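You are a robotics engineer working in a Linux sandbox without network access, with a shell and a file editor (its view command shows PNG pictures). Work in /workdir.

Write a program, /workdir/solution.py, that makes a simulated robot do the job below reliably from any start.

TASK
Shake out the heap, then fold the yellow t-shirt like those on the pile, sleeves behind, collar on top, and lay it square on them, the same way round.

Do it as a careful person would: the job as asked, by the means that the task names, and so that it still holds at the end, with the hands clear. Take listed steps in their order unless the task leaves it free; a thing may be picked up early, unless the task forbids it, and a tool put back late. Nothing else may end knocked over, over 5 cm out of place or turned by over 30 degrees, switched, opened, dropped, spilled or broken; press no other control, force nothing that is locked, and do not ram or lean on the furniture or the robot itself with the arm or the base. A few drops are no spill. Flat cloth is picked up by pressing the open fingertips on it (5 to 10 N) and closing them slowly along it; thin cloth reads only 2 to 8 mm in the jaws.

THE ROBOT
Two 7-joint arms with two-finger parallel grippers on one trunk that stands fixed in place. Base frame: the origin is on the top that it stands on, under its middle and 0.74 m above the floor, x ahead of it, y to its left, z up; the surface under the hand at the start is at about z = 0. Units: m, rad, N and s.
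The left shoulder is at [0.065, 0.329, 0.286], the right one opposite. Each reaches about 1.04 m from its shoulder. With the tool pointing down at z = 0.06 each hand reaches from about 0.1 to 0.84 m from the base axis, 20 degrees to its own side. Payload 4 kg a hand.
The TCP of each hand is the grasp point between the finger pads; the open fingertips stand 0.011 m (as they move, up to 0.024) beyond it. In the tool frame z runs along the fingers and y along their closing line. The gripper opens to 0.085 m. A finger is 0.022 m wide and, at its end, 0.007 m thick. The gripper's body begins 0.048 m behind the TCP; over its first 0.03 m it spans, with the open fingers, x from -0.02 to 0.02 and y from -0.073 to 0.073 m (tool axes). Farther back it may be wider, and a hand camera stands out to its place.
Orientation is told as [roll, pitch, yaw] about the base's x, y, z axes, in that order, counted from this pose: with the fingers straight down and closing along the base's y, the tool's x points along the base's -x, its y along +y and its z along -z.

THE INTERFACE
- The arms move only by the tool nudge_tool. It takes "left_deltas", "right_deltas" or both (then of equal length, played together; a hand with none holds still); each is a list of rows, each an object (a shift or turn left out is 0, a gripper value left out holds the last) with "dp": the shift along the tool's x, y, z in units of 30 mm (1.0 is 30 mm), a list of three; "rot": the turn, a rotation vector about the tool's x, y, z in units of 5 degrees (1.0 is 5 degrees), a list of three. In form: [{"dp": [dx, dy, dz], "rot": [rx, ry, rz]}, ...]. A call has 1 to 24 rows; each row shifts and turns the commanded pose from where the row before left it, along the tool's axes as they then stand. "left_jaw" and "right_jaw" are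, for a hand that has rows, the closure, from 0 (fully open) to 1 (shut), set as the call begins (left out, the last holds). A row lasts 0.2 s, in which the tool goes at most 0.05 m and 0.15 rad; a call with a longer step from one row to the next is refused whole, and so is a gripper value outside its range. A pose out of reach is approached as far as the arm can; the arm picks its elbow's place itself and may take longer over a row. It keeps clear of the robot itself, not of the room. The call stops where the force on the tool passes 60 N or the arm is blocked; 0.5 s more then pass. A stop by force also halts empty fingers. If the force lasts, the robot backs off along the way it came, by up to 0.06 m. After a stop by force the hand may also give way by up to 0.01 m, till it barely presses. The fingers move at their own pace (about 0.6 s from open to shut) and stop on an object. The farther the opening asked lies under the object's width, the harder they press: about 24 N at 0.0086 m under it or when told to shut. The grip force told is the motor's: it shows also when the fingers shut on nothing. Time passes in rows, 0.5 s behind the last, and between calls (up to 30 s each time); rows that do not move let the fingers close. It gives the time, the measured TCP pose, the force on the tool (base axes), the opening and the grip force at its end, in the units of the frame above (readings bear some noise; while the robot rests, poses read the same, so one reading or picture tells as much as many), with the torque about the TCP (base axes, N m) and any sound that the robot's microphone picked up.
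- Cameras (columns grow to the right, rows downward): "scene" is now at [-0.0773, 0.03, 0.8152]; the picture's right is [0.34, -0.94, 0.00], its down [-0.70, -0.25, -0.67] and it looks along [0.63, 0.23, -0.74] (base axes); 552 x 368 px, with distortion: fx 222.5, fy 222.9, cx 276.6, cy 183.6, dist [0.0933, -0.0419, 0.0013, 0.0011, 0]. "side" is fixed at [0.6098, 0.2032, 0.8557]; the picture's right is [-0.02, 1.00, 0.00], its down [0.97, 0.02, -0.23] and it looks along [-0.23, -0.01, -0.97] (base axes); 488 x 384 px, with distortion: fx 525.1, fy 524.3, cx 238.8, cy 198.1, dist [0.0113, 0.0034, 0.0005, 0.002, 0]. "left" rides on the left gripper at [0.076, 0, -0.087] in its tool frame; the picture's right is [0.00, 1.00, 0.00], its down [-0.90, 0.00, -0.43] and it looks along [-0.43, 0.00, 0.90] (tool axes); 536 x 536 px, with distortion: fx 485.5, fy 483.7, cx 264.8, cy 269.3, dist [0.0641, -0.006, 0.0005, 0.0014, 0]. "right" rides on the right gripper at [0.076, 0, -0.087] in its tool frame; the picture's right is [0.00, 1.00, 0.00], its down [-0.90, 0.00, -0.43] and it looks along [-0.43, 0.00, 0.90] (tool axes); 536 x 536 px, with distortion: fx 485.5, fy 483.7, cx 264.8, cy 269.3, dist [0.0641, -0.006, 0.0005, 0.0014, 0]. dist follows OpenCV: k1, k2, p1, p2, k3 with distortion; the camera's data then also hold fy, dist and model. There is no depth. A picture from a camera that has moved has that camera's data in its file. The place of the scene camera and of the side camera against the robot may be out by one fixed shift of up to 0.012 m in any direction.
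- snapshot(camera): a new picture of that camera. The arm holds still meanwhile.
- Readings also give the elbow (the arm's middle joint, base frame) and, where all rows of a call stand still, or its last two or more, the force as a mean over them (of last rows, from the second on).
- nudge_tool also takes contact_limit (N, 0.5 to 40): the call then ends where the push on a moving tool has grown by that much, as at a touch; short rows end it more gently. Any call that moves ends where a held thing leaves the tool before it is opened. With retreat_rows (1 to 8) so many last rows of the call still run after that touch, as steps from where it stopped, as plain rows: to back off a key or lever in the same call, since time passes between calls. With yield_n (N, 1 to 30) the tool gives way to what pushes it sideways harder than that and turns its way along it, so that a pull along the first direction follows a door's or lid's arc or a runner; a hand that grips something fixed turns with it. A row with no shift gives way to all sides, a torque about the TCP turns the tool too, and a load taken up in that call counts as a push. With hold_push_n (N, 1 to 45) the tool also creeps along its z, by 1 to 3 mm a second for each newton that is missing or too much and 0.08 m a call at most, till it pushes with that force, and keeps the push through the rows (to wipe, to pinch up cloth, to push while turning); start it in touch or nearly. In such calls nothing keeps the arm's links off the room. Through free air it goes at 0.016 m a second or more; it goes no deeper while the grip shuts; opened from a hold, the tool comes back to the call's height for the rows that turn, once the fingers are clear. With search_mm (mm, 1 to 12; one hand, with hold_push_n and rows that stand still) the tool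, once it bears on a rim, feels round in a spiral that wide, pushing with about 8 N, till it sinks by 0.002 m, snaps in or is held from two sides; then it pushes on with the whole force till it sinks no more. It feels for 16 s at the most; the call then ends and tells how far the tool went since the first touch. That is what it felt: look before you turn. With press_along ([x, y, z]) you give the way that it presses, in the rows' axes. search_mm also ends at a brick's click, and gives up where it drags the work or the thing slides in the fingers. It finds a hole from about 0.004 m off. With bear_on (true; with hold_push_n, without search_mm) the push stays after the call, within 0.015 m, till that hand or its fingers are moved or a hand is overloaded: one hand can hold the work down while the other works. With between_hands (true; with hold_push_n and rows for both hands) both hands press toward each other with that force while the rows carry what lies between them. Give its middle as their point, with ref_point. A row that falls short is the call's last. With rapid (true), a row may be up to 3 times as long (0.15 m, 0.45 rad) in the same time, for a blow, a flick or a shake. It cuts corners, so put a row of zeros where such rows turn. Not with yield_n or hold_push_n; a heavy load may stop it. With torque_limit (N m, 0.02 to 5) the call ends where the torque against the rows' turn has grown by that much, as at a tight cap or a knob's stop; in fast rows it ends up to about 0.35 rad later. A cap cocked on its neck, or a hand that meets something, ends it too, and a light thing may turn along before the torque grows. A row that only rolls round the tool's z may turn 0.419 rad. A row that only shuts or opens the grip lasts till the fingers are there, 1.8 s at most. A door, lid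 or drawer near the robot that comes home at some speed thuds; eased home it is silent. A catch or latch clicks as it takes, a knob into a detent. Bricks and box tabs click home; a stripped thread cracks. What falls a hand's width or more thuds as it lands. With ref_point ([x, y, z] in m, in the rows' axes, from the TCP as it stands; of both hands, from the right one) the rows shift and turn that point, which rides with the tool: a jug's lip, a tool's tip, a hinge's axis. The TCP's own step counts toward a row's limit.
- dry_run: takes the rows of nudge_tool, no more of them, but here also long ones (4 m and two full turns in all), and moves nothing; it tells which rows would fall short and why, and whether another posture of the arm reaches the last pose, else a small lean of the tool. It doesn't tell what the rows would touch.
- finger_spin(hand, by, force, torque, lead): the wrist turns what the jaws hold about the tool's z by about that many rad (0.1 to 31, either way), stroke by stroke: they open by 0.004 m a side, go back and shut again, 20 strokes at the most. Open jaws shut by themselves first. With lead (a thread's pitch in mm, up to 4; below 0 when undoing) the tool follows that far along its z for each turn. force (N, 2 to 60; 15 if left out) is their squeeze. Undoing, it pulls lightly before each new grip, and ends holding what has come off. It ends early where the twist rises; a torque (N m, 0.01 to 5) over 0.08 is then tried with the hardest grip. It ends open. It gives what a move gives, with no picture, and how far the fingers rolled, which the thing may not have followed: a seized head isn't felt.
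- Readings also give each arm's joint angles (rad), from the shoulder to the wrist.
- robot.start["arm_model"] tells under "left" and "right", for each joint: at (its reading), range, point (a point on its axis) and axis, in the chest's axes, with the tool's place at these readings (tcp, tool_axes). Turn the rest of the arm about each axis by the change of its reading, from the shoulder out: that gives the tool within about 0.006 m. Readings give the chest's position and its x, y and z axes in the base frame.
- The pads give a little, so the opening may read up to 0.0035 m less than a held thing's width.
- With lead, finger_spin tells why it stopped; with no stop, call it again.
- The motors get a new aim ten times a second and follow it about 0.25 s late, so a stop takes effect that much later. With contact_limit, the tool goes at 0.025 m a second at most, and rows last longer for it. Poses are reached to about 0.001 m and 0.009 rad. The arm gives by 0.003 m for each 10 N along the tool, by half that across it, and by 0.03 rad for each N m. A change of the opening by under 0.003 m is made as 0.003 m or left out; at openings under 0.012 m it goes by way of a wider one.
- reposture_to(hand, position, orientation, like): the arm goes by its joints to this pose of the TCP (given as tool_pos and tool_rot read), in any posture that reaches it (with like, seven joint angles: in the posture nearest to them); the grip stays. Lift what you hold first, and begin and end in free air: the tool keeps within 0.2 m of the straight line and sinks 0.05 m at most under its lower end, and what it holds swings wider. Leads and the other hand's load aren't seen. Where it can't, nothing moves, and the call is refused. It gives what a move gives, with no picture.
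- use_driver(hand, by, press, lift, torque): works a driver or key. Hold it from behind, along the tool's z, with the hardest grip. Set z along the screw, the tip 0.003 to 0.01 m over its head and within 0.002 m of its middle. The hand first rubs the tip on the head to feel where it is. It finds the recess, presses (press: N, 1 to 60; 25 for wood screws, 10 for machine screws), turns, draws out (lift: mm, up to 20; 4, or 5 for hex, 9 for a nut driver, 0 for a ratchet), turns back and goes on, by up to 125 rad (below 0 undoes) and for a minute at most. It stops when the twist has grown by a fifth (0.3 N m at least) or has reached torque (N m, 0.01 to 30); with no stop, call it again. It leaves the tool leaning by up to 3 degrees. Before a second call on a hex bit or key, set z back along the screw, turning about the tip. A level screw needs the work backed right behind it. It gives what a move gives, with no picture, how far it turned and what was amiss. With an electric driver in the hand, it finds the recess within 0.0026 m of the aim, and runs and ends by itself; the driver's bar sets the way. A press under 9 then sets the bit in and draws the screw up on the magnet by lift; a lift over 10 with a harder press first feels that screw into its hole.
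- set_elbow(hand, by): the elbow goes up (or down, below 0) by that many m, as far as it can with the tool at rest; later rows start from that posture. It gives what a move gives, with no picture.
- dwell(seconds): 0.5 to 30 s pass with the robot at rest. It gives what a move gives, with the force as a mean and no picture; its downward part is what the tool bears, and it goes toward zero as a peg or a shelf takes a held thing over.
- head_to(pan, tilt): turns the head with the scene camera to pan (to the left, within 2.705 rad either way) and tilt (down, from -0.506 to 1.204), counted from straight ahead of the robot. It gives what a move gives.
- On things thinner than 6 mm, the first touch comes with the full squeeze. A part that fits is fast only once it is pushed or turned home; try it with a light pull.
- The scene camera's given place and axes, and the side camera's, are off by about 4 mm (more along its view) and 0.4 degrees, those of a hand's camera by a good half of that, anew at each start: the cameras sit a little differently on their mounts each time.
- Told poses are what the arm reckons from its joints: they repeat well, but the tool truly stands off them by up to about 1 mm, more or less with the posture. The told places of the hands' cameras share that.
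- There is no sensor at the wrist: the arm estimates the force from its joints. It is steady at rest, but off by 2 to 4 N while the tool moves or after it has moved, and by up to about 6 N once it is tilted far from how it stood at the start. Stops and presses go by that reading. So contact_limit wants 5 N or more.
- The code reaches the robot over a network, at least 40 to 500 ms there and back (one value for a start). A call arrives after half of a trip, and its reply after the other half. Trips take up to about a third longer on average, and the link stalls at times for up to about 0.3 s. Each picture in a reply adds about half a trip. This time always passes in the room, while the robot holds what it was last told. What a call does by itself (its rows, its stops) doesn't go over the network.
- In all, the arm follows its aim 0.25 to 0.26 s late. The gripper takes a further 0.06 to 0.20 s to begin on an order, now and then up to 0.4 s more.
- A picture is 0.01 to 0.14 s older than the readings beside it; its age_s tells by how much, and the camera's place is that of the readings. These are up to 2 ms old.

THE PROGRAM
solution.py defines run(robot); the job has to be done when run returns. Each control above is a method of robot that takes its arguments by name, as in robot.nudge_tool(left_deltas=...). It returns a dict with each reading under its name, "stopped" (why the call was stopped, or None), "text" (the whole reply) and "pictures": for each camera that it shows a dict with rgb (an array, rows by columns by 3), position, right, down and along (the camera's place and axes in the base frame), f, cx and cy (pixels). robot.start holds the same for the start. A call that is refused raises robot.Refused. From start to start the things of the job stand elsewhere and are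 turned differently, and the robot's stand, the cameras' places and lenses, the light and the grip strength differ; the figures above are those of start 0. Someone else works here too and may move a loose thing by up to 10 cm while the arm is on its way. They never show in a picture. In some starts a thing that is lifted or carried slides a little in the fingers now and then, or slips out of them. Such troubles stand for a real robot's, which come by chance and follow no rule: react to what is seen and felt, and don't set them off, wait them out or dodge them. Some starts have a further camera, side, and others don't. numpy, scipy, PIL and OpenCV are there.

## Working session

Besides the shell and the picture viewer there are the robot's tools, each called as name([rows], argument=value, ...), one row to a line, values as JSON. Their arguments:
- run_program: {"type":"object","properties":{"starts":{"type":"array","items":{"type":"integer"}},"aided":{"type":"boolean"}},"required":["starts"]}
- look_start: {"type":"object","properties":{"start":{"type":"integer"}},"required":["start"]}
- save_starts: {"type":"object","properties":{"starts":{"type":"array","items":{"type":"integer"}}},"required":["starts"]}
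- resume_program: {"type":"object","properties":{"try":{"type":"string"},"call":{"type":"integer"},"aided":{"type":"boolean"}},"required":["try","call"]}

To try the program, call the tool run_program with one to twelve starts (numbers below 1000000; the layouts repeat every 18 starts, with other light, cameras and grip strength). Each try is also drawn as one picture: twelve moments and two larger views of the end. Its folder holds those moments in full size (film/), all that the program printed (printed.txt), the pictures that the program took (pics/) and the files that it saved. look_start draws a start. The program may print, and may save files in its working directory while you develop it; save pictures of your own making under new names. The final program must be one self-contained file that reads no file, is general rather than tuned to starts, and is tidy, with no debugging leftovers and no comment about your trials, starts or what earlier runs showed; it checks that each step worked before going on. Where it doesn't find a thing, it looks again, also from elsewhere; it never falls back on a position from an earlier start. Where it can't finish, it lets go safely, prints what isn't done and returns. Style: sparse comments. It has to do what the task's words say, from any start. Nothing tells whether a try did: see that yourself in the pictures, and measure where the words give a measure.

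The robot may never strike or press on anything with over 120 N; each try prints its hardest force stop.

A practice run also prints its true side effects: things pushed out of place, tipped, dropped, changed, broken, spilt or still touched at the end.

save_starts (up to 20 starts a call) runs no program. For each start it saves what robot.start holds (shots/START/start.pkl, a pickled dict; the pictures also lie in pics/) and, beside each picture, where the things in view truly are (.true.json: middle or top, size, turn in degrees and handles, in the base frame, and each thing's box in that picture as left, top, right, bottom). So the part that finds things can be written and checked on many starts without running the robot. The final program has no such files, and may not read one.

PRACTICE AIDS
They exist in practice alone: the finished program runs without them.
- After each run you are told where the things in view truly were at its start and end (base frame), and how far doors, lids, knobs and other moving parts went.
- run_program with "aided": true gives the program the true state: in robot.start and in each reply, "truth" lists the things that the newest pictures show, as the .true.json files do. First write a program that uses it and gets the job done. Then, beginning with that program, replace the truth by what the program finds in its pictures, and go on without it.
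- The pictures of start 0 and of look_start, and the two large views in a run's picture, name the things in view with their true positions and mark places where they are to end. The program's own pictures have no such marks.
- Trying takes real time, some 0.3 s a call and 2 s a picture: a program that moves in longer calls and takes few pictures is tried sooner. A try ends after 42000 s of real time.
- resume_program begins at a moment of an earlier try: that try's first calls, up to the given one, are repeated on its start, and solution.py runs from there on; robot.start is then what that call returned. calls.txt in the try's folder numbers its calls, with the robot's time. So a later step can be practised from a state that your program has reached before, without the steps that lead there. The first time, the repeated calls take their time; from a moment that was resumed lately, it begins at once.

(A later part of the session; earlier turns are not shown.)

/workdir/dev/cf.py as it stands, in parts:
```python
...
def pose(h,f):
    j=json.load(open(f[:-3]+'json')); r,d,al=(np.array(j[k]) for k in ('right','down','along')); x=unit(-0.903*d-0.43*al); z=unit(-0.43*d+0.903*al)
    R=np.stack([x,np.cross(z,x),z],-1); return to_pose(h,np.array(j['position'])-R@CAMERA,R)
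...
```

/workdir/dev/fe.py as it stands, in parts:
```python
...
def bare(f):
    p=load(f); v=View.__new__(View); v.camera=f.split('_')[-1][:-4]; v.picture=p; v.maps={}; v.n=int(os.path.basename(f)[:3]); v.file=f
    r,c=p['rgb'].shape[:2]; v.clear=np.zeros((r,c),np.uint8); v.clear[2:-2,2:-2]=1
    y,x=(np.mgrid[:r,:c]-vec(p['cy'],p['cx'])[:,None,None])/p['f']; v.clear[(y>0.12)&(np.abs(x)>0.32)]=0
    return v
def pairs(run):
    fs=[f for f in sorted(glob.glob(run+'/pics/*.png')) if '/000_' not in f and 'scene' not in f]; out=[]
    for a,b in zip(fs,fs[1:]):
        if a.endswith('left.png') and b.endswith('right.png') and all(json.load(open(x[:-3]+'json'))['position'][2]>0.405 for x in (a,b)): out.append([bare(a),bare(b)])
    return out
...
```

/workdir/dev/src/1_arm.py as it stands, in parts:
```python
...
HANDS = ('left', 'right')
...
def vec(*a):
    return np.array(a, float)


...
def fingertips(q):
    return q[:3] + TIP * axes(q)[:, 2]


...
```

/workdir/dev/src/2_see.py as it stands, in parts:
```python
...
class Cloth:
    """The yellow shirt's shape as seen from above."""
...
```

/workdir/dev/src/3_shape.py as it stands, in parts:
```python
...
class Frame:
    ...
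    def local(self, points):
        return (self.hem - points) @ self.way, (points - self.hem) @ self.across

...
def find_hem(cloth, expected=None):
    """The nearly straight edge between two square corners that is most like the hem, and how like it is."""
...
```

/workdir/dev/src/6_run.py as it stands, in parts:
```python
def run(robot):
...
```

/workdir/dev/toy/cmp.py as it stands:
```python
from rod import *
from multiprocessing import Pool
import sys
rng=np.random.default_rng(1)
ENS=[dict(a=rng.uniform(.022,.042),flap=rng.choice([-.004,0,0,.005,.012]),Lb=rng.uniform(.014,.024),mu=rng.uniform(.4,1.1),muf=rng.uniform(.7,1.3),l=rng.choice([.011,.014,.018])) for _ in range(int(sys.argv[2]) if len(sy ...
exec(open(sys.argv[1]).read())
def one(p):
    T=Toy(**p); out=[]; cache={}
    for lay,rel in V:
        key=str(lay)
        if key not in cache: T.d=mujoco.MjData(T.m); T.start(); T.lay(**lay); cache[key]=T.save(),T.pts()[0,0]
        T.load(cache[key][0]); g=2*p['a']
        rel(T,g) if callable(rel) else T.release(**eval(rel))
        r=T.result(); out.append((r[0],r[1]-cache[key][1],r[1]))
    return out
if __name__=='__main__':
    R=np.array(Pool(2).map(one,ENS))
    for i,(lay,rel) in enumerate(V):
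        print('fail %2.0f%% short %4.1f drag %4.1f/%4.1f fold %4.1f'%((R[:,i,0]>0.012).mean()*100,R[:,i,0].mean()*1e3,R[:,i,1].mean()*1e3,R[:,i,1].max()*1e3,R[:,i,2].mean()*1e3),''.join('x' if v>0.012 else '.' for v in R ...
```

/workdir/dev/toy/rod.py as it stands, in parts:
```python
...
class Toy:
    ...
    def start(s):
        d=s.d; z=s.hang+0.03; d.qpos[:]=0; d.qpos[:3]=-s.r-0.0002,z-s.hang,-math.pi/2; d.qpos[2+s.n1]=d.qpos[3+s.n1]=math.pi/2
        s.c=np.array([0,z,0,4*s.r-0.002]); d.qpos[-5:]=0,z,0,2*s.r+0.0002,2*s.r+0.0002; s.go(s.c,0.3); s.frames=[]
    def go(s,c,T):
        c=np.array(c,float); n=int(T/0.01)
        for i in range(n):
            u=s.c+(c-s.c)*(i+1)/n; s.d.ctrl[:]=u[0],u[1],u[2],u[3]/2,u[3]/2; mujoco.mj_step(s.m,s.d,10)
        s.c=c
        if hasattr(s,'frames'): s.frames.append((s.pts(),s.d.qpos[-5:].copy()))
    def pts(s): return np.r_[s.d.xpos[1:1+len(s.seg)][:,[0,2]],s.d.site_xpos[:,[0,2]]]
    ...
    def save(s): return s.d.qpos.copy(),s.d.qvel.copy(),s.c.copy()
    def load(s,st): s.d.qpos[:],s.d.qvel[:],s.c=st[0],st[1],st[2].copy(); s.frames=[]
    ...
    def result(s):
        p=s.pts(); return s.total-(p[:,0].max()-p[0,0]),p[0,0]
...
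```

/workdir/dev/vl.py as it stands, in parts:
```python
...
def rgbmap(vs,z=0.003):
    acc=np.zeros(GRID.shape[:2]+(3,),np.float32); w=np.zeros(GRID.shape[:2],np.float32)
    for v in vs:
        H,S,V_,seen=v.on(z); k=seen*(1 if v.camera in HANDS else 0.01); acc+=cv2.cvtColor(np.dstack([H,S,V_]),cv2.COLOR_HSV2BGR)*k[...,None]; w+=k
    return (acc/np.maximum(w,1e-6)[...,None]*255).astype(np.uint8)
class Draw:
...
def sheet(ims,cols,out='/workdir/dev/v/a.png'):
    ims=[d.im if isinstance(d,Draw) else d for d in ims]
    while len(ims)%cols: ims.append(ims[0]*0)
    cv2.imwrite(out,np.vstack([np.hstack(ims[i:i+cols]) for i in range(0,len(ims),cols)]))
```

View /workdir/dev/v/a.png

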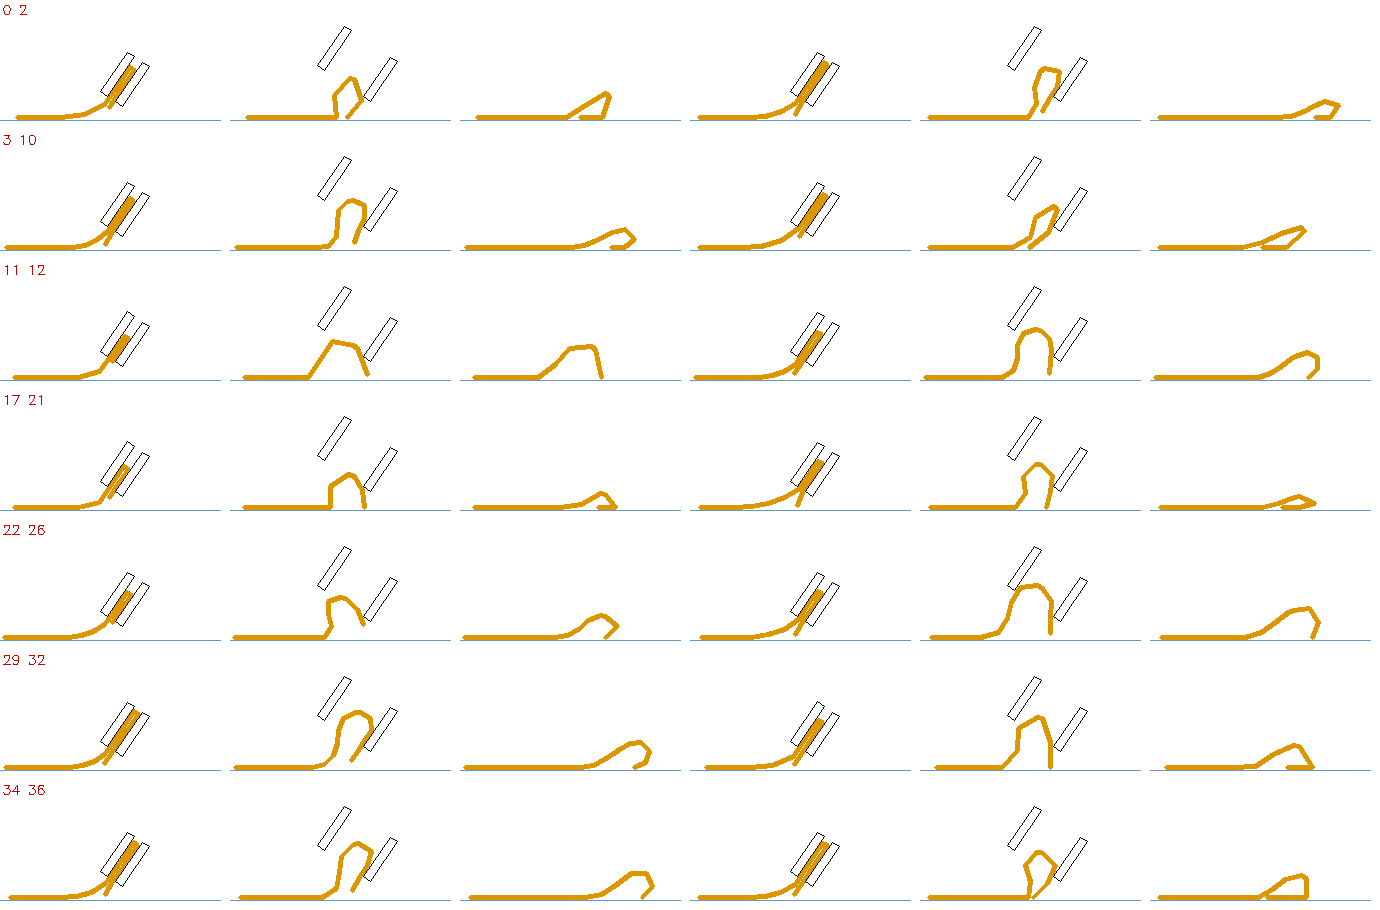

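```bash
cd /workdir/dev/toy; cat > v2.py <<'EOF'
V=[({},'{}')]
for lay in ({},dict(z=0.025,fwd=0.026),dict(z=0.04,fwd=0.022),dict(z=0.025,fwd=0.026,last=0.9),dict(z=0.04,fwd=0.022,last=0.9),dict(z=0.025,fwd=0.026,last=0.25),dict(z=0.04,fwd=0.022,last=0.25)):
    V+=[(lay,'dict(gap=0.04,sweep=(0.04,0.03))'),(lay,'dict(gap=0.03,lift=0.015,shift=0.015,sweep=(0.03,0.02))'),(lay,'dict(gap=0.05,lift=0.02,shift=0.03,sweep=(0.02,0.01))'),(lay,'dict(gap=0.07,lift=0.005,shift=0.04,sweep=(0.01,0.01))')]
EOF
time OMP_NUM_THREADS=1 python3 cmp.py v2.py 40
```

```text
fail 38% short 11.4 drag  0.2/ 0.8 fold 29.8 x.xx......xxx....x...xx...x..x..x.x.x.x. {} {}
fail 28% short  8.6 drag  0.3/ 0.8 fold 29.9 x.xx......xx.....x...xx...x.....x...x... {} dict(gap=0.04,sweep=(0.04,0.03))
fail 25% short  7.8 drag  5.5/13.7 fold 35.2 x.xx......x..........x........x.x.x.x.x. {} dict(gap=0.03,lift=0.015,shift=0.015,sweep=(0.03,0.02))
fail 28% short  8.2 drag  5.5/13.3 fold 35.2 x.xx......x..........x.......xx.x.x.x.x. {} dict(gap=0.05,lift=0.02,shift=0.03,sweep=(0.02,0.01))
fail 38% short 10.9 drag  3.4/ 9.2 fold 33.0 xxxx......x.x....x...x....x..xx.x.x.x.x. {} dict(gap=0.07,lift=0.005,shift=0.04,sweep=(0.01,0.01))
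fail 45% short 17.2 drag  0.2/ 1.4 fold 32.5 x.xx.x..x.x.x....xx..x.......xxxx.x.xxx. {'z': 0.025, 'fwd': 0.026} dict(gap=0.04,sweep=(0.04,0.03))
fail 22% short 10.7 drag  6.1/15.0 fold 38.4 x.x..x....x..........x........xx....x.x. {'z': 0.025, 'fwd': 0.026} dict(gap=0.03,lift=0.015,shift=0.015,sweep=(0.03,0.02))
fail 22% short  8.0 drag  6.1/14.3 fold 38.4 x.x..x....x..........x........x.x...x.x. {'z': 0.025, 'fwd': 0.026} dict(gap=0.05,lift=0.02,shift=0.03,sweep=(0.02,0.01))
fail 25% short  7.8 drag  3.6/ 9.0 fold 36.0 x.x.......x..........x.......xx.x.x.x.x. {'z': 0.025, 'fwd': 0.026} dict(gap=0.07,lift=0.005,shift=0.04,sweep=(0.01,0.01))
fail 60% short 38.3 drag  0.4/ 1.2 fold 36.3 xxxxxx.xx.x.x....xx..xx..x...xxxx.x.xxxx {'z': 0.04, 'fwd': 0.022} dict(gap=0.04,sweep=(0.04,0.03))
fail 65% short 40.4 drag  7.0/15.8 fold 43.0 xxxxxxxxx.x.....xxx.xxx..x...xxxx.xxx.xx {'z': 0.04, 'fwd': 0.022} dict(gap=0.03,lift=0.015,shift=0.015,sweep=(0.03,0.02))
fail 55% short 29.1 drag  7.0/17.1 fold 42.9 xxxxxx.xx.x.....xxx..x...x...xxxx.xxx.x. {'z': 0.04, 'fwd': 0.022} dict(gap=0.05,lift=0.02,shift=0.03,sweep=(0.02,0.01))
fail 40% short 16.8 drag  3.9/11.8 fold 39.8 x.xx.x.x..x......x...xx......xxxx.x.x.x. {'z': 0.04, 'fwd': 0.022} dict(gap=0.07,lift=0.005,shift=0.04,sweep=(0.01,0.01))
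fail 60% short 30.7 drag  1.0/ 4.3 fold 33.3 xxxxxx.xx.x.x....xx..xx..xx..xxxx.x.xxx. {'z': 0.025, 'fwd': 0.026, 'last': 0.9} dict(gap=0.04,sweep=(0.04,0.03))
fail 48% short 26.4 drag  7.6/17.4 fold 40.0 x.xxxx.xx.x.....x.x..x...x...xxxx.x.x.x. {'z': 0.025, 'fwd': 0.026, 'last': 0.9} dict(gap=0.03,lift=0.015,shift=0.015,sweep=(0.03,0.02))
fail 45% short 22.5 drag  8.0/18.0 fold 40.4 x.xxxx.xx.x.......x..x...x...xxxx.x.x.x. {'z': 0.025, 'fwd': 0.026, 'last': 0.9} dict(gap=0.05,lift=0.02,shift=0.03,sweep=(0.02,0.01))
fail 38% short 11.0 drag  5.6/14.4 fold 38.0 x.xx......x.x........x....xx.xxxx.x.x.x. {'z': 0.025, 'fwd': 0.026, 'last': 0.9} dict(gap=0.07,lift=0.005,shift=0.04,sweep=(0.01,0.01))
fail 88% short 68.6 drag  1.7/ 7.3 fold 37.8 xxxxxxxxxxx.xx..xxxxxxx.xxxxxxxxx.xxxxxx {'z': 0.04, 'fwd': 0.022, 'last': 0.9} dict(gap=0.04,sweep=(0.04,0.03))
fail 78% short 60.6 drag  9.5/19.8 fold 45.6 xxxxxxxxxxx..x..x.xxxxx.xx.x.xxxx.xxxxxx {'z': 0.04, 'fwd': 0.022, 'last': 0.9} dict(gap=0.03,lift=0.015,shift=0.015,sweep=(0.03,0.02))
fail 80% short 58.5 drag  9.5/22.9 fold 45.7 xxxxxxxxxxx.xx..x.xxxxx.xx.x.xxxx.xxxxxx {'z': 0.04, 'fwd': 0.022, 'last': 0.9} dict(gap=0.05,lift=0.02,shift=0.03,sweep=(0.02,0.01))
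fail 62% short 35.0 drag  6.1/16.8 fold 42.2 x.xxxx.xx.x.x...x.xx.xx..x...xxxx.xxxxxx {'z': 0.04, 'fwd': 0.022, 'last': 0.9} dict(gap=0.07,lift=0.005,shift=0.04,sweep=(0.01,0.01))
fail 48% short 15.5 drag  0.2/ 1.3 fold 32.9 x.xx.x.xx.x.x....xx..x.......xxxx.x.xxx. {'z': 0.025, 'fwd': 0.026, 'last': 0.25} dict(gap=0.04,sweep=(0.04,0.03))
fail 20% short  6.5 drag  4.2/12.8 fold 36.9 x.x.......x..........x........x.x...x.x. {'z': 0.025, 'fwd': 0.026, 'last': 0.25} dict(gap=0.03,lift=0.015,shift=0.015,sweep=(0.03,0.02))
fail 20% short  6.4 drag  4.1/12.0 fold 36.8 x.x.......x..........x........x.x...x.x. {'z': 0.025, 'fwd': 0.026, 'last': 0.25} dict(gap=0.05,lift=0.02,shift=0.03,sweep=(0.02,0.01))
fail 30% short  9.9 drag  1.6/ 6.0 fold 34.3 x.xx...x..x..........x.......xx.x.x.x.x. {'z': 0.025, 'fwd': 0.026, 'last': 0.25} dict(gap=0.07,lift=0.005,shift=0.04,sweep=(0.01,0.01))
fail 50% short 23.4 drag  0.4/ 1.9 fold 36.4 xxxx.x.xx.x.......x..xx..x...xxxx.x.xxx. {'z': 0.04, 'fwd': 0.022, 'last': 0.25} dict(gap=0.04,sweep=(0.04,0.03))
fail 35% short 16.7 drag  4.8/14.3 fold 40.8 x.x.xx.x..x.......x..x...x....xxx...x.x. {'z': 0.04, 'fwd': 0.022, 'last': 0.25} dict(gap=0.03,lift=0.015,shift=0.015,sweep=(0.03,0.02))
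fail 22% short  8.2 drag  4.6/12.8 fold 40.6 x.x..x....x..........x........xx....x.x. {'z': 0.04, 'fwd': 0.022, 'last': 0.25} dict(gap=0.05,lift=0.02,shift=0.03,sweep=(0.02,0.01))
fail 20% short  6.9 drag  1.9/ 7.1 fold 37.9 x.x.......x..........x........xx....x.x. {'z': 0.04, 'fwd': 0.022, 'last': 0.25} dict(gap=0.07,lift=0.005,shift=0.04,sweep=(0.01,0.01))
real	2m16.551s
user	4m17.466s
sys	0m0.080s
```

```bash
cd /workdir/dev/toy; cat > opt.py <<'EOF'
from rod import *
from multiprocessing import Pool
import sys,time,pickle
def ens(rng,n): return [dict(a=rng.uniform(.022,.04),flap=rng.choice([-.004,0,0,.005,.01]),Lb=rng.uniform(.015,.025),mu=rng.uniform(.5,1.1),muf=rng.uniform(.7,1.3),l=rng.choice([.012,.015,.018])) for _ in range(n)]
def stage(T,gap,path):
    """jaws open at their own pace, 0.1 s before the arm follows its rows of 0.2 s"""
    c0=T.c.copy(); pts=np.array([c0[:3]]+[np.array(p) for p in path]); ts=0.1+0.2*np.arange(len(pts))
    for t in np.arange(0.01,ts[-1]+0.2,0.01):
        u=[np.interp(t,ts,pts[:,k]) for k in range(3)]; w=min(gap,c0[3]+0.14*t) if gap>c0[3] else c0[3]
        T.d.ctrl[:]=*u,w/2,w/2; mujoco.mj_step(T.m,T.d,10)
    T.c=np.r_[pts[-1],w]; T.frames.append((T.pts(),T.d.qpos[-5:].copy()))
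def prep(p):
    T=Toy(**p); T.start(); h=T.hang; w=T.c[3]
    for a,k,dz in ((1.54,1,0),(1.1,.93,.008),(.7,.9,.008),(.35,.93,.008)):
        t=0.6*math.cos(a); T.go((k*h*math.cos(a)+0.02*math.cos(a),dz+k*h*math.sin(a)+0.008*math.sin(t),t,w),0.35)
    return T,T.save()
def line(a,b,n): return list(np.linspace(a,b,n+1)[1:])
def finish(T,z,t): T.go((T.hang+0.028-max(z-0.013,0)*0.3,z+0.008*abs(math.sin(t)),t,T.c[3]),0.4); T.go(T.c,0.1); T.frames=T.frames[-1:]; return T.pts()[0,0]
def base(T,x=None):
    x0=finish(T,0.013,0.6); c=T.c[:3]; dip=0.0133
    stage(T,0.04,[c+(d,dip*k+dz,0) for k,d,dz in ((.4,0,0),(.8,0,0),(1,.002,0),(1,.009,.0065),(1,.018,.013))]+line(c+(.018,dip+.013,0),c+(.028,dip+.068,0),2)); return x0
def cand(T,x):
    z,t,g1,dx1,dz1,dt1,g2,dx2,dz2=x; x0=finish(T,z,t); c=T.c[:3]; a=c+(dx1,dz1,dt1); b=a+(dx2,dz2,0)
    stage(T,g1,line(c,a,2)); stage(T,max(g1,g2),line(a,b,2)+line(b,b+(.01,.055,0),2)); return x0
def score(args):
    p,X=args; T,st=prep(p); out=[]
    for x in X:
        T.load(st); x0=(base if x is None else cand)(T,x); T.go(T.c,0.15); r=T.result(); out.append((r[0],r[1]-x0))
    return out
LO=np.array([.006,-.6,.016,-.01,-.01,-.5,.02,-.01,-.01]); HI=np.array([.05,.85,.08,.06,.05,.5,.085,.06,.04])
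def cost(R): return (np.clip(R[...,0]-0.005,0,0.02)/0.02+np.clip(np.abs(R[...,1])-0.004,0,0.04)/0.02).mean(0)
if __name__=='__main__':
    rng=np.random.default_rng(int(sys.argv[1])); P=Pool(2); t0=time.time()
    X=LO+(HI-LO)*rng.random((70,9)); n=10
    while time.time()-t0<float(sys.argv[2]):
        R=np.array(P.map(score,[(p,[None]+list(X)) for p in ens(rng,n)])); c=cost(R); o=np.argsort(c[1:])
        print('base %.2f median %.2f'%(c[0],np.median(c[1:])),'best',c[1:][o[:4]].round(2),X[o[0]].round(3),flush=True)
        E=X[o[:10]]; kids=[np.clip(E[rng.integers(10)]+0.5*(E[rng.integers(10)]-E[rng.integers(10)])*rng.random(9)+(HI-LO)*0.05*rng.normal(size=9),LO,HI) for _ in range(20)]
        X=np.r_[E,kids]; n=16
    np.set_printoptions(suppress=True,linewidth=150); print(E.round(3)); pickle.dump(E,open(f'E{sys.argv[1]}.pkl','wb'))
EOF
OMP_NUM_THREADS=1 python3 opt.py 1 480
```

```text
base 0.58 median 0.55 best [0.1  0.1  0.18 0.18] [ 0.014 -0.482  0.071  0.05   0.043 -0.028  0.038 -0.01   0.022]
base 0.35 median 0.12 best [0.12 0.12 0.12 0.12] [ 0.026  0.534  0.058  0.042  0.036 -0.286  0.02   0.003 -0.004]
base 0.22 median 0.17 best [0.12 0.12 0.12 0.12] [ 0.02   0.406  0.05   0.052  0.034 -0.092  0.052  0.023  0.034]
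base 0.53 median 0.30 best [0.23 0.24 0.24 0.25] [ 0.046 -0.6    0.065  0.048  0.039  0.163  0.043  0.024  0.019]
base 0.56 median 0.29 best [0.28 0.28 0.28 0.28] [ 0.046 -0.6    0.065  0.048  0.039  0.163  0.043  0.024  0.019]
base 0.45 median 0.22 best [0.14 0.17 0.17 0.17] [ 0.039 -0.495  0.071  0.06   0.047  0.108  0.027  0.022  0.009]
base 0.66 median 0.10 best [0.05 0.05 0.06 0.06] [ 0.046 -0.6    0.065  0.049  0.036  0.135  0.039  0.026  0.019]
base 0.44 median 0.30 best [0.23 0.23 0.28 0.29] [ 0.05  -0.6    0.072  0.059  0.034  0.334  0.05   0.023  0.013]
[[ 0.05  -0.6    0.072  0.059  0.034  0.334  0.05   0.023  0.013]
 [ 0.047 -0.524  0.068  0.059  0.047  0.278  0.043  0.017  0.014]
 [ 0.05  -0.6    0.067  0.053  0.047  0.302  0.039  0.009  0.013]
 [ 0.047 -0.578  0.069  0.057  0.044  0.295  0.045  0.017  0.012]
 [ 0.046 -0.563  0.07   0.056  0.039  0.28   0.045  0.019  0.012]
 [ 0.038 -0.6    0.058  0.056  0.043  0.194  0.035  0.025  0.014]
 [ 0.044 -0.538  0.074  0.051  0.041  0.059  0.023  0.026  0.011]
 [ 0.045 -0.588  0.065  0.054  0.046  0.21   0.04   0.013  0.011]
 [ 0.047 -0.571  0.071  0.05   0.046  0.013  0.023  0.027  0.009]
 [ 0.048 -0.573  0.074  0.057  0.043  0.143  0.031  0.018  0.009]]
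```

```bash
cd /workdir/dev/toy; cat > ev.py <<'EOF'
from opt import *
X=[None]
for z,t in ((0.013,0.6),(0.025,0.6),(0.013,0.3),(0.025,0.3),(0.035,0.3),(0.013,0.0),(0.025,0.0),(0.035,0.0),(0.025,-0.3),(0.04,-0.3),(0.047,-0.57)):
    for g,dx,dz in ((0.045,0.04,0.035),(0.065,0.05,0.04)):
        X.append([z,t,g,dx,dz,0,g,0.015,0.012])
if __name__=='__main__':
    R=np.array(Pool(2).map(score,[(p,X) for p in ens(np.random.default_rng(7),70)]))
    for i,x in enumerate(X): print('fail %2.0f%% short %4.1f drag %4.1f/%4.1f'%((R[:,i,0]>0.012).mean()*100,R[:,i,0].mean()*1e3,R[:,i,1].mean()*1e3,R[:,i,1].max()*1e3),''.join('X' if v>0.04 else 'x' if v>0.012 else '.' for v in R[:,i,0]),x and x[:5])
EOF
time OMP_NUM_THREADS=1 python3 ev.py
```

```text
fail 43% short 13.5 drag  0.1/ 0.7 .xx.xxxxx.xx.x....x...XXx.x.x.........x..xx....x.xx.xxx.x.xx.......Xx. None
fail 23% short  6.1 drag  0.2/ 0.6 ....xx.xx.xx.x....x...Xx..............X...x......xx.x..............X.. [0.013, 0.6, 0.045, 0.04, 0.035]
fail 16% short  4.4 drag  0.2/ 0.8 .......xx.x.......x...Xx..............X...x......xx................X.. [0.013, 0.6, 0.065, 0.05, 0.04]
fail 19% short  5.3 drag  0.3/ 0.9 ......xx..x..x........Xx..x...........X...x.......x...x.x..........x.. [0.025, 0.6, 0.045, 0.04, 0.035]
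fail 14% short  4.2 drag  0.4/ 1.0 ......xx..x..x........X...x...........X...x.............x..........x.. [0.025, 0.6, 0.065, 0.05, 0.04]
fail 23% short  7.0 drag  0.2/ 0.7 ......xxx.x..x........XX..x....x......X...x.......x.x.x.x..........x.. [0.013, 0.3, 0.045, 0.04, 0.035]
fail 21% short  6.4 drag  0.3/ 2.8 ......xx..x..x........XX..x....x......X...x.......x.x.x.x..........x.. [0.013, 0.3, 0.065, 0.05, 0.04]
fail 20% short  6.5 drag  0.4/ 1.1 ......xx..x..x........XX..x....x......X...x.......x...x.x..........x.. [0.025, 0.3, 0.045, 0.04, 0.035]
fail 19% short  5.8 drag  0.5/ 1.6 ......xx..x..x........XX..x....x......X...x.......x.....x..........x.. [0.025, 0.3, 0.065, 0.05, 0.04]
fail 19% short  7.7 drag  0.6/ 1.5 ......Xx..X..x........XX.......x.....XX...x.......x.....X..........X.. [0.035, 0.3, 0.045, 0.04, 0.035]
fail 16% short  4.8 drag  0.7/ 1.6 ......xx..x..x........XX.......x......X...x.............x..........X.. [0.035, 0.3, 0.065, 0.05, 0.04]
fail 21% short  7.4 drag  0.2/ 1.6 ......xx..x..x........XX..X....x......X...x...........x.x..x...x...X.. [0.013, 0.0, 0.045, 0.04, 0.035]
fail 21% short  7.3 drag  0.5/ 4.9 ......xx..x..x........XX..X....x......X...x...........x.x..x...x...X.. [0.013, 0.0, 0.065, 0.05, 0.04]
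fail 19% short  5.7 drag  0.5/ 1.2 ......xx..x..x........XX..x....x......X...x...........x.x..........X.. [0.025, 0.0, 0.045, 0.04, 0.035]
fail 17% short  5.4 drag  0.6/ 3.3 ......xx..x...........XX..x....x......X...x...........x.x..........X.. [0.025, 0.0, 0.065, 0.05, 0.04]
fail 17% short  5.3 drag  0.7/ 1.6 ......xx..x...........XX..x....x......X...x...........x.x..........x.. [0.035, 0.0, 0.045, 0.04, 0.035]
fail 17% short  5.2 drag  0.8/ 3.5 ......xx..x...........XX..x....x......X...x...........x.x..........x.. [0.035, 0.0, 0.065, 0.05, 0.04]
fail 17% short  5.0 drag  0.6/ 1.6 ......xx..x...........XX..x....x......x...x...........x.x..........x.. [0.025, -0.3, 0.045, 0.04, 0.035]
fail 16% short  4.6 drag  0.8/ 3.7 ......xx..x...........XX..x...........x...x...........x.x..........x.. [0.025, -0.3, 0.065, 0.05, 0.04]
fail 14% short  3.9 drag  0.9/ 2.1 ......xx..x...........XX..x...........x...x.............x..........x.. [0.04, -0.3, 0.045, 0.04, 0.035]
fail 14% short  3.7 drag  1.0/ 3.6 ......xx..x...........XX..x...........x...x.............x..........x.. [0.04, -0.3, 0.065, 0.05, 0.04]
fail 10% short  2.6 drag  1.1/ 5.1 ......................xX..x...........x...x.............x..........x.. [0.047, -0.57, 0.045, 0.04, 0.035]
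fail 10% short  2.4 drag  1.5/ 4.8 ......................xx..x...........x...x.............x..........x.. [0.047, -0.57, 0.065, 0.05, 0.04]
real	2m45.310s
user	5m16.539s
sys	0m0.109s
```

```bash
cd /workdir/dev; cat > wb.py <<'EOF'
from fe import *
from multiprocessing import Pool
def hsv(rgb): return cv2.split(cv2.cvtColor(np.float32(rgb).reshape(-1,1,3)/255,cv2.COLOR_RGB2HSV))
def one(run):
    S=int(run.split('start')[-1]); out=[]
    for cam in ('left','right','scene'):
        fs=[f for f in sorted(glob.glob(run+f'/pics/*{cam}.png')) if '/000_' not in f]
        T=[];B=[];Y=[]
        for f in fs[:1]+fs[1::3]:
            p=load(f); 
            if p['position'][2]<0.4: continue
            rgb=cv2.GaussianBlur(p['rgb'],(0,0),1)[::3,::3].reshape(-1,3); h,s,v=(a.ravel() for a in hsv(rgb))
            t=(h>58)&(h<190)&(s<0.5)&(v>0.25); 
            if t.mean()>0.1: T.append(np.median(rgb[t],0))
            b=(h>192)&(h<235)&(s>0.15)&(v>0.3); y=(h>34)&(h<60)&(s>0.56)&(v>0.3)
            if b.mean()>0.04: B.append(np.median(rgb[b],0))
            if y.mean()>0.04: Y.append(np.median(rgb[y],0))
        if T: out.append((S,cam,np.array(T),np.median(B,0) if B else None,np.median(Y,0) if Y else None))
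    return out
if __name__=='__main__':
    R=sum(Pool(2).map(one,sorted(glob.glob('../runs/01[1-689]_start*')+glob.glob('../runs/00[789]_start*'))),[]); import pickle; pickle.dump(R,open('wb.pkl','wb'))
    ch=lambda c:np.log(c[...,[0,2]]/c[...,[1]])
    first=np.array([ch(r[2][0]) for r in R]); print(len(R),'table r/g b/g mean',np.exp(first.mean(0)),'std',first.std(0),'range',np.exp(first.min(0)),np.exp(first.max(0)))
    print('within run std',np.mean([ch(r[2]).std(0) for r in R if len(r[2])>3],0),'first vs median',np.std([ch(r[2][0])-np.median(ch(r[2]),0) for r in R if len(r[2])>3],0))
    ref=np.exp(first.mean(0)); ref=vec(ref[0],1,ref[1])
    for k,name in ((3,'blue'),(4,'yellow')):
        Q=[r for r in R if r[k] is not None]; raw=np.array([r[k] for r in Q]); g=np.array([ref/r[2][0]*r[2][0][1] for r in Q])
        for lab,x in (('raw',raw),('wb',raw*g)):
            h,s,v=hsv(x); print(name,lab,'hue',np.percentile(h,[0,2,50,98,100]).round(),'sat',np.percentile(s,[0,2,50,98,100]).round(2))
    h,s,v=hsv(np.array([r[2][0] for r in R])); print('table hue',np.percentile(h,[0,2,50,98,100]).round(),'sat',np.percentile(s,[0,2,50,98,100]).round(2)); o=np.argsort(h.ravel()); print([R[i][:2] for i in o[:6]],[R[i][:2] for i in o[-4:]])
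EOF
OMP_NUM_THREADS=1 python3 wb.py; grep -l "lay_from_collar" ../runs/*/log.txt | wc -l; for f in $(grep -l "lay_from_collar" ../runs/*/log.txt); do grep -A2 -E "lay_from_collar.*pinch 4" $f | grep -oE " w0\.[0-9]+" | tr -d '\n' | cut -c1-200; echo " $f"; done
```

```text
396 table r/g b/g mean [0.78581091 0.8207735 ] std [0.04888763 0.04620536] range [0.65806452 0.69672131] [0.93370166 0.92307692]
within run std [0.02375503 0.01234609] first vs median [0.03197924 0.01551828]
blue raw hue [200. 202. 207. 212. 214.] sat [0.18 0.35 0.45 0.54 0.57]
blue wb hue [159. 200. 207. 216. 218.] sat [0.08 0.38 0.46 0.5  0.53]
yellow raw hue [39. 42. 47. 52. 57.] sat [0.59 0.63 0.72 0.77 0.8 ]
yellow wb hue [38. 41. 47. 52. 54.] sat [0.63 0.64 0.72 0.76 0.78]
table hue [ 79. 101. 129. 153. 160.] sat [0.13 0.17 0.22 0.3  0.34]
[(387, 'right'), (358, 'left'), (82, 'left'), (249, 'left'), (315, 'left'), (255, 'left')] [(320, 'scene'), (30, 'right'), (27, 'scene'), (329, 'scene')]
15
 w0.0032 w0.0036
 ../runs/012_start252/log.txt
 w0.0029 w0.0016
 ../runs/012_start253/log.txt
 w0.0051 w0.0031
 ../runs/012_start254/log.txt
 w0.002 w0.0013
 ../runs/012_start255/log.txt
 w0.0016 w0.0
 ../runs/012_start256/log.txt
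 w0.0021 w0.004
 ../runs/012_start258/log.txt
 w0.0016 w0.0
 ../runs/012_start259/log.txt
 w0.0032 w0.0044
 ../runs/012_start260/log.txt
 w0.0017 w0.0012
 ../runs/012_start261/log.txt
 w0.0021 w0.004
 ../runs/012_start262/log.txt
 w0.0 w0.0029
 ../runs/012_start263/log.txt
 w0.0039 w0.0039
 ../runs/012_start266/log.txt
 w0.002 w0.0
 ../runs/013_start284/log.txt
 w0.0 w0.0043
 ../runs/013_start286/log.txt
 w0.002 w0.0036
 ../runs/014_start320/log.txt
```

```bash
cd /workdir/dev; cat > p390b.py <<'EOF'
from cf import *
run='../runs/019_start390'; Ls=pairs(run)
fs=[f for f in sorted(glob.glob(run+'/pics/*.png')) if '/000_' not in f and 'scene' not in f]; ims=[]
for a,b in zip(fs,fs[1:]):
    if a.endswith('left.png') and b.endswith('right.png'):
        qs=[pose(h,f) for h,f in zip(HANDS,(a,b))]; n=int(os.path.basename(a)[:3])
        if n<90 and n>20 and qs[0][2]<0.2:
            L=[x for x in Ls if x[0].n<n][-1]; C=Cloth(L,ALL); hem,_=find_hem(C); tips=[fingertips(q) for q in qs]
            print(n,[np.round(hem.local(t[:2]),3) for t in tips],[t.round(3) for t in tips],[np.degrees(q[3:]).round() for q in qs])
            d=Draw(rgbmap(L,0.003),C.middle,0.3,1.4)
            ims+=[cv2.resize(bare(f).picture['rgb'][...,::-1],(330,330)) for f in (a,b)]
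for n in (29,50):
    ims+=[cv2.resize(v.picture['rgb'][...,::-1],(330,330)) for v in [x for x in Ls if x[0].n==n][0]]
sheet(ims,4)
EOF
python3 p390b.py
```

```text
34 [array([0.005, 0.143]), array([ 0.009, -0.146])] [array([0.414, 0.437, 0.081]), array([0.411, 0.148, 0.084])] [array([270.,  -5.,   0.]), array([-90.,  -4.,  -0.])]
55 [array([0.008, 0.142]), array([ 0.012, -0.143])] [array([0.679, 0.216, 0.082]), array([ 0.534, -0.029,  0.084])] [array([240.,  -4.,   2.]), array([-120.,   -4.,    2.])]
74 [array([0.386, 0.03 ]), array([ 0.378, -0.085])] [array([0.288, 0.319, 0.134]), array([0.235, 0.216, 0.134])] [array([224.,  -4., -11.]), array([-117.,    8.,    7.])]
86 [array([0.38 , 0.029]), array([ 0.382, -0.082])] [array([0.293, 0.315, 0.134]), array([0.233, 0.221, 0.133])] [array([233.,  -3., -11.]), array([-117.,    9.,    7.])]
```

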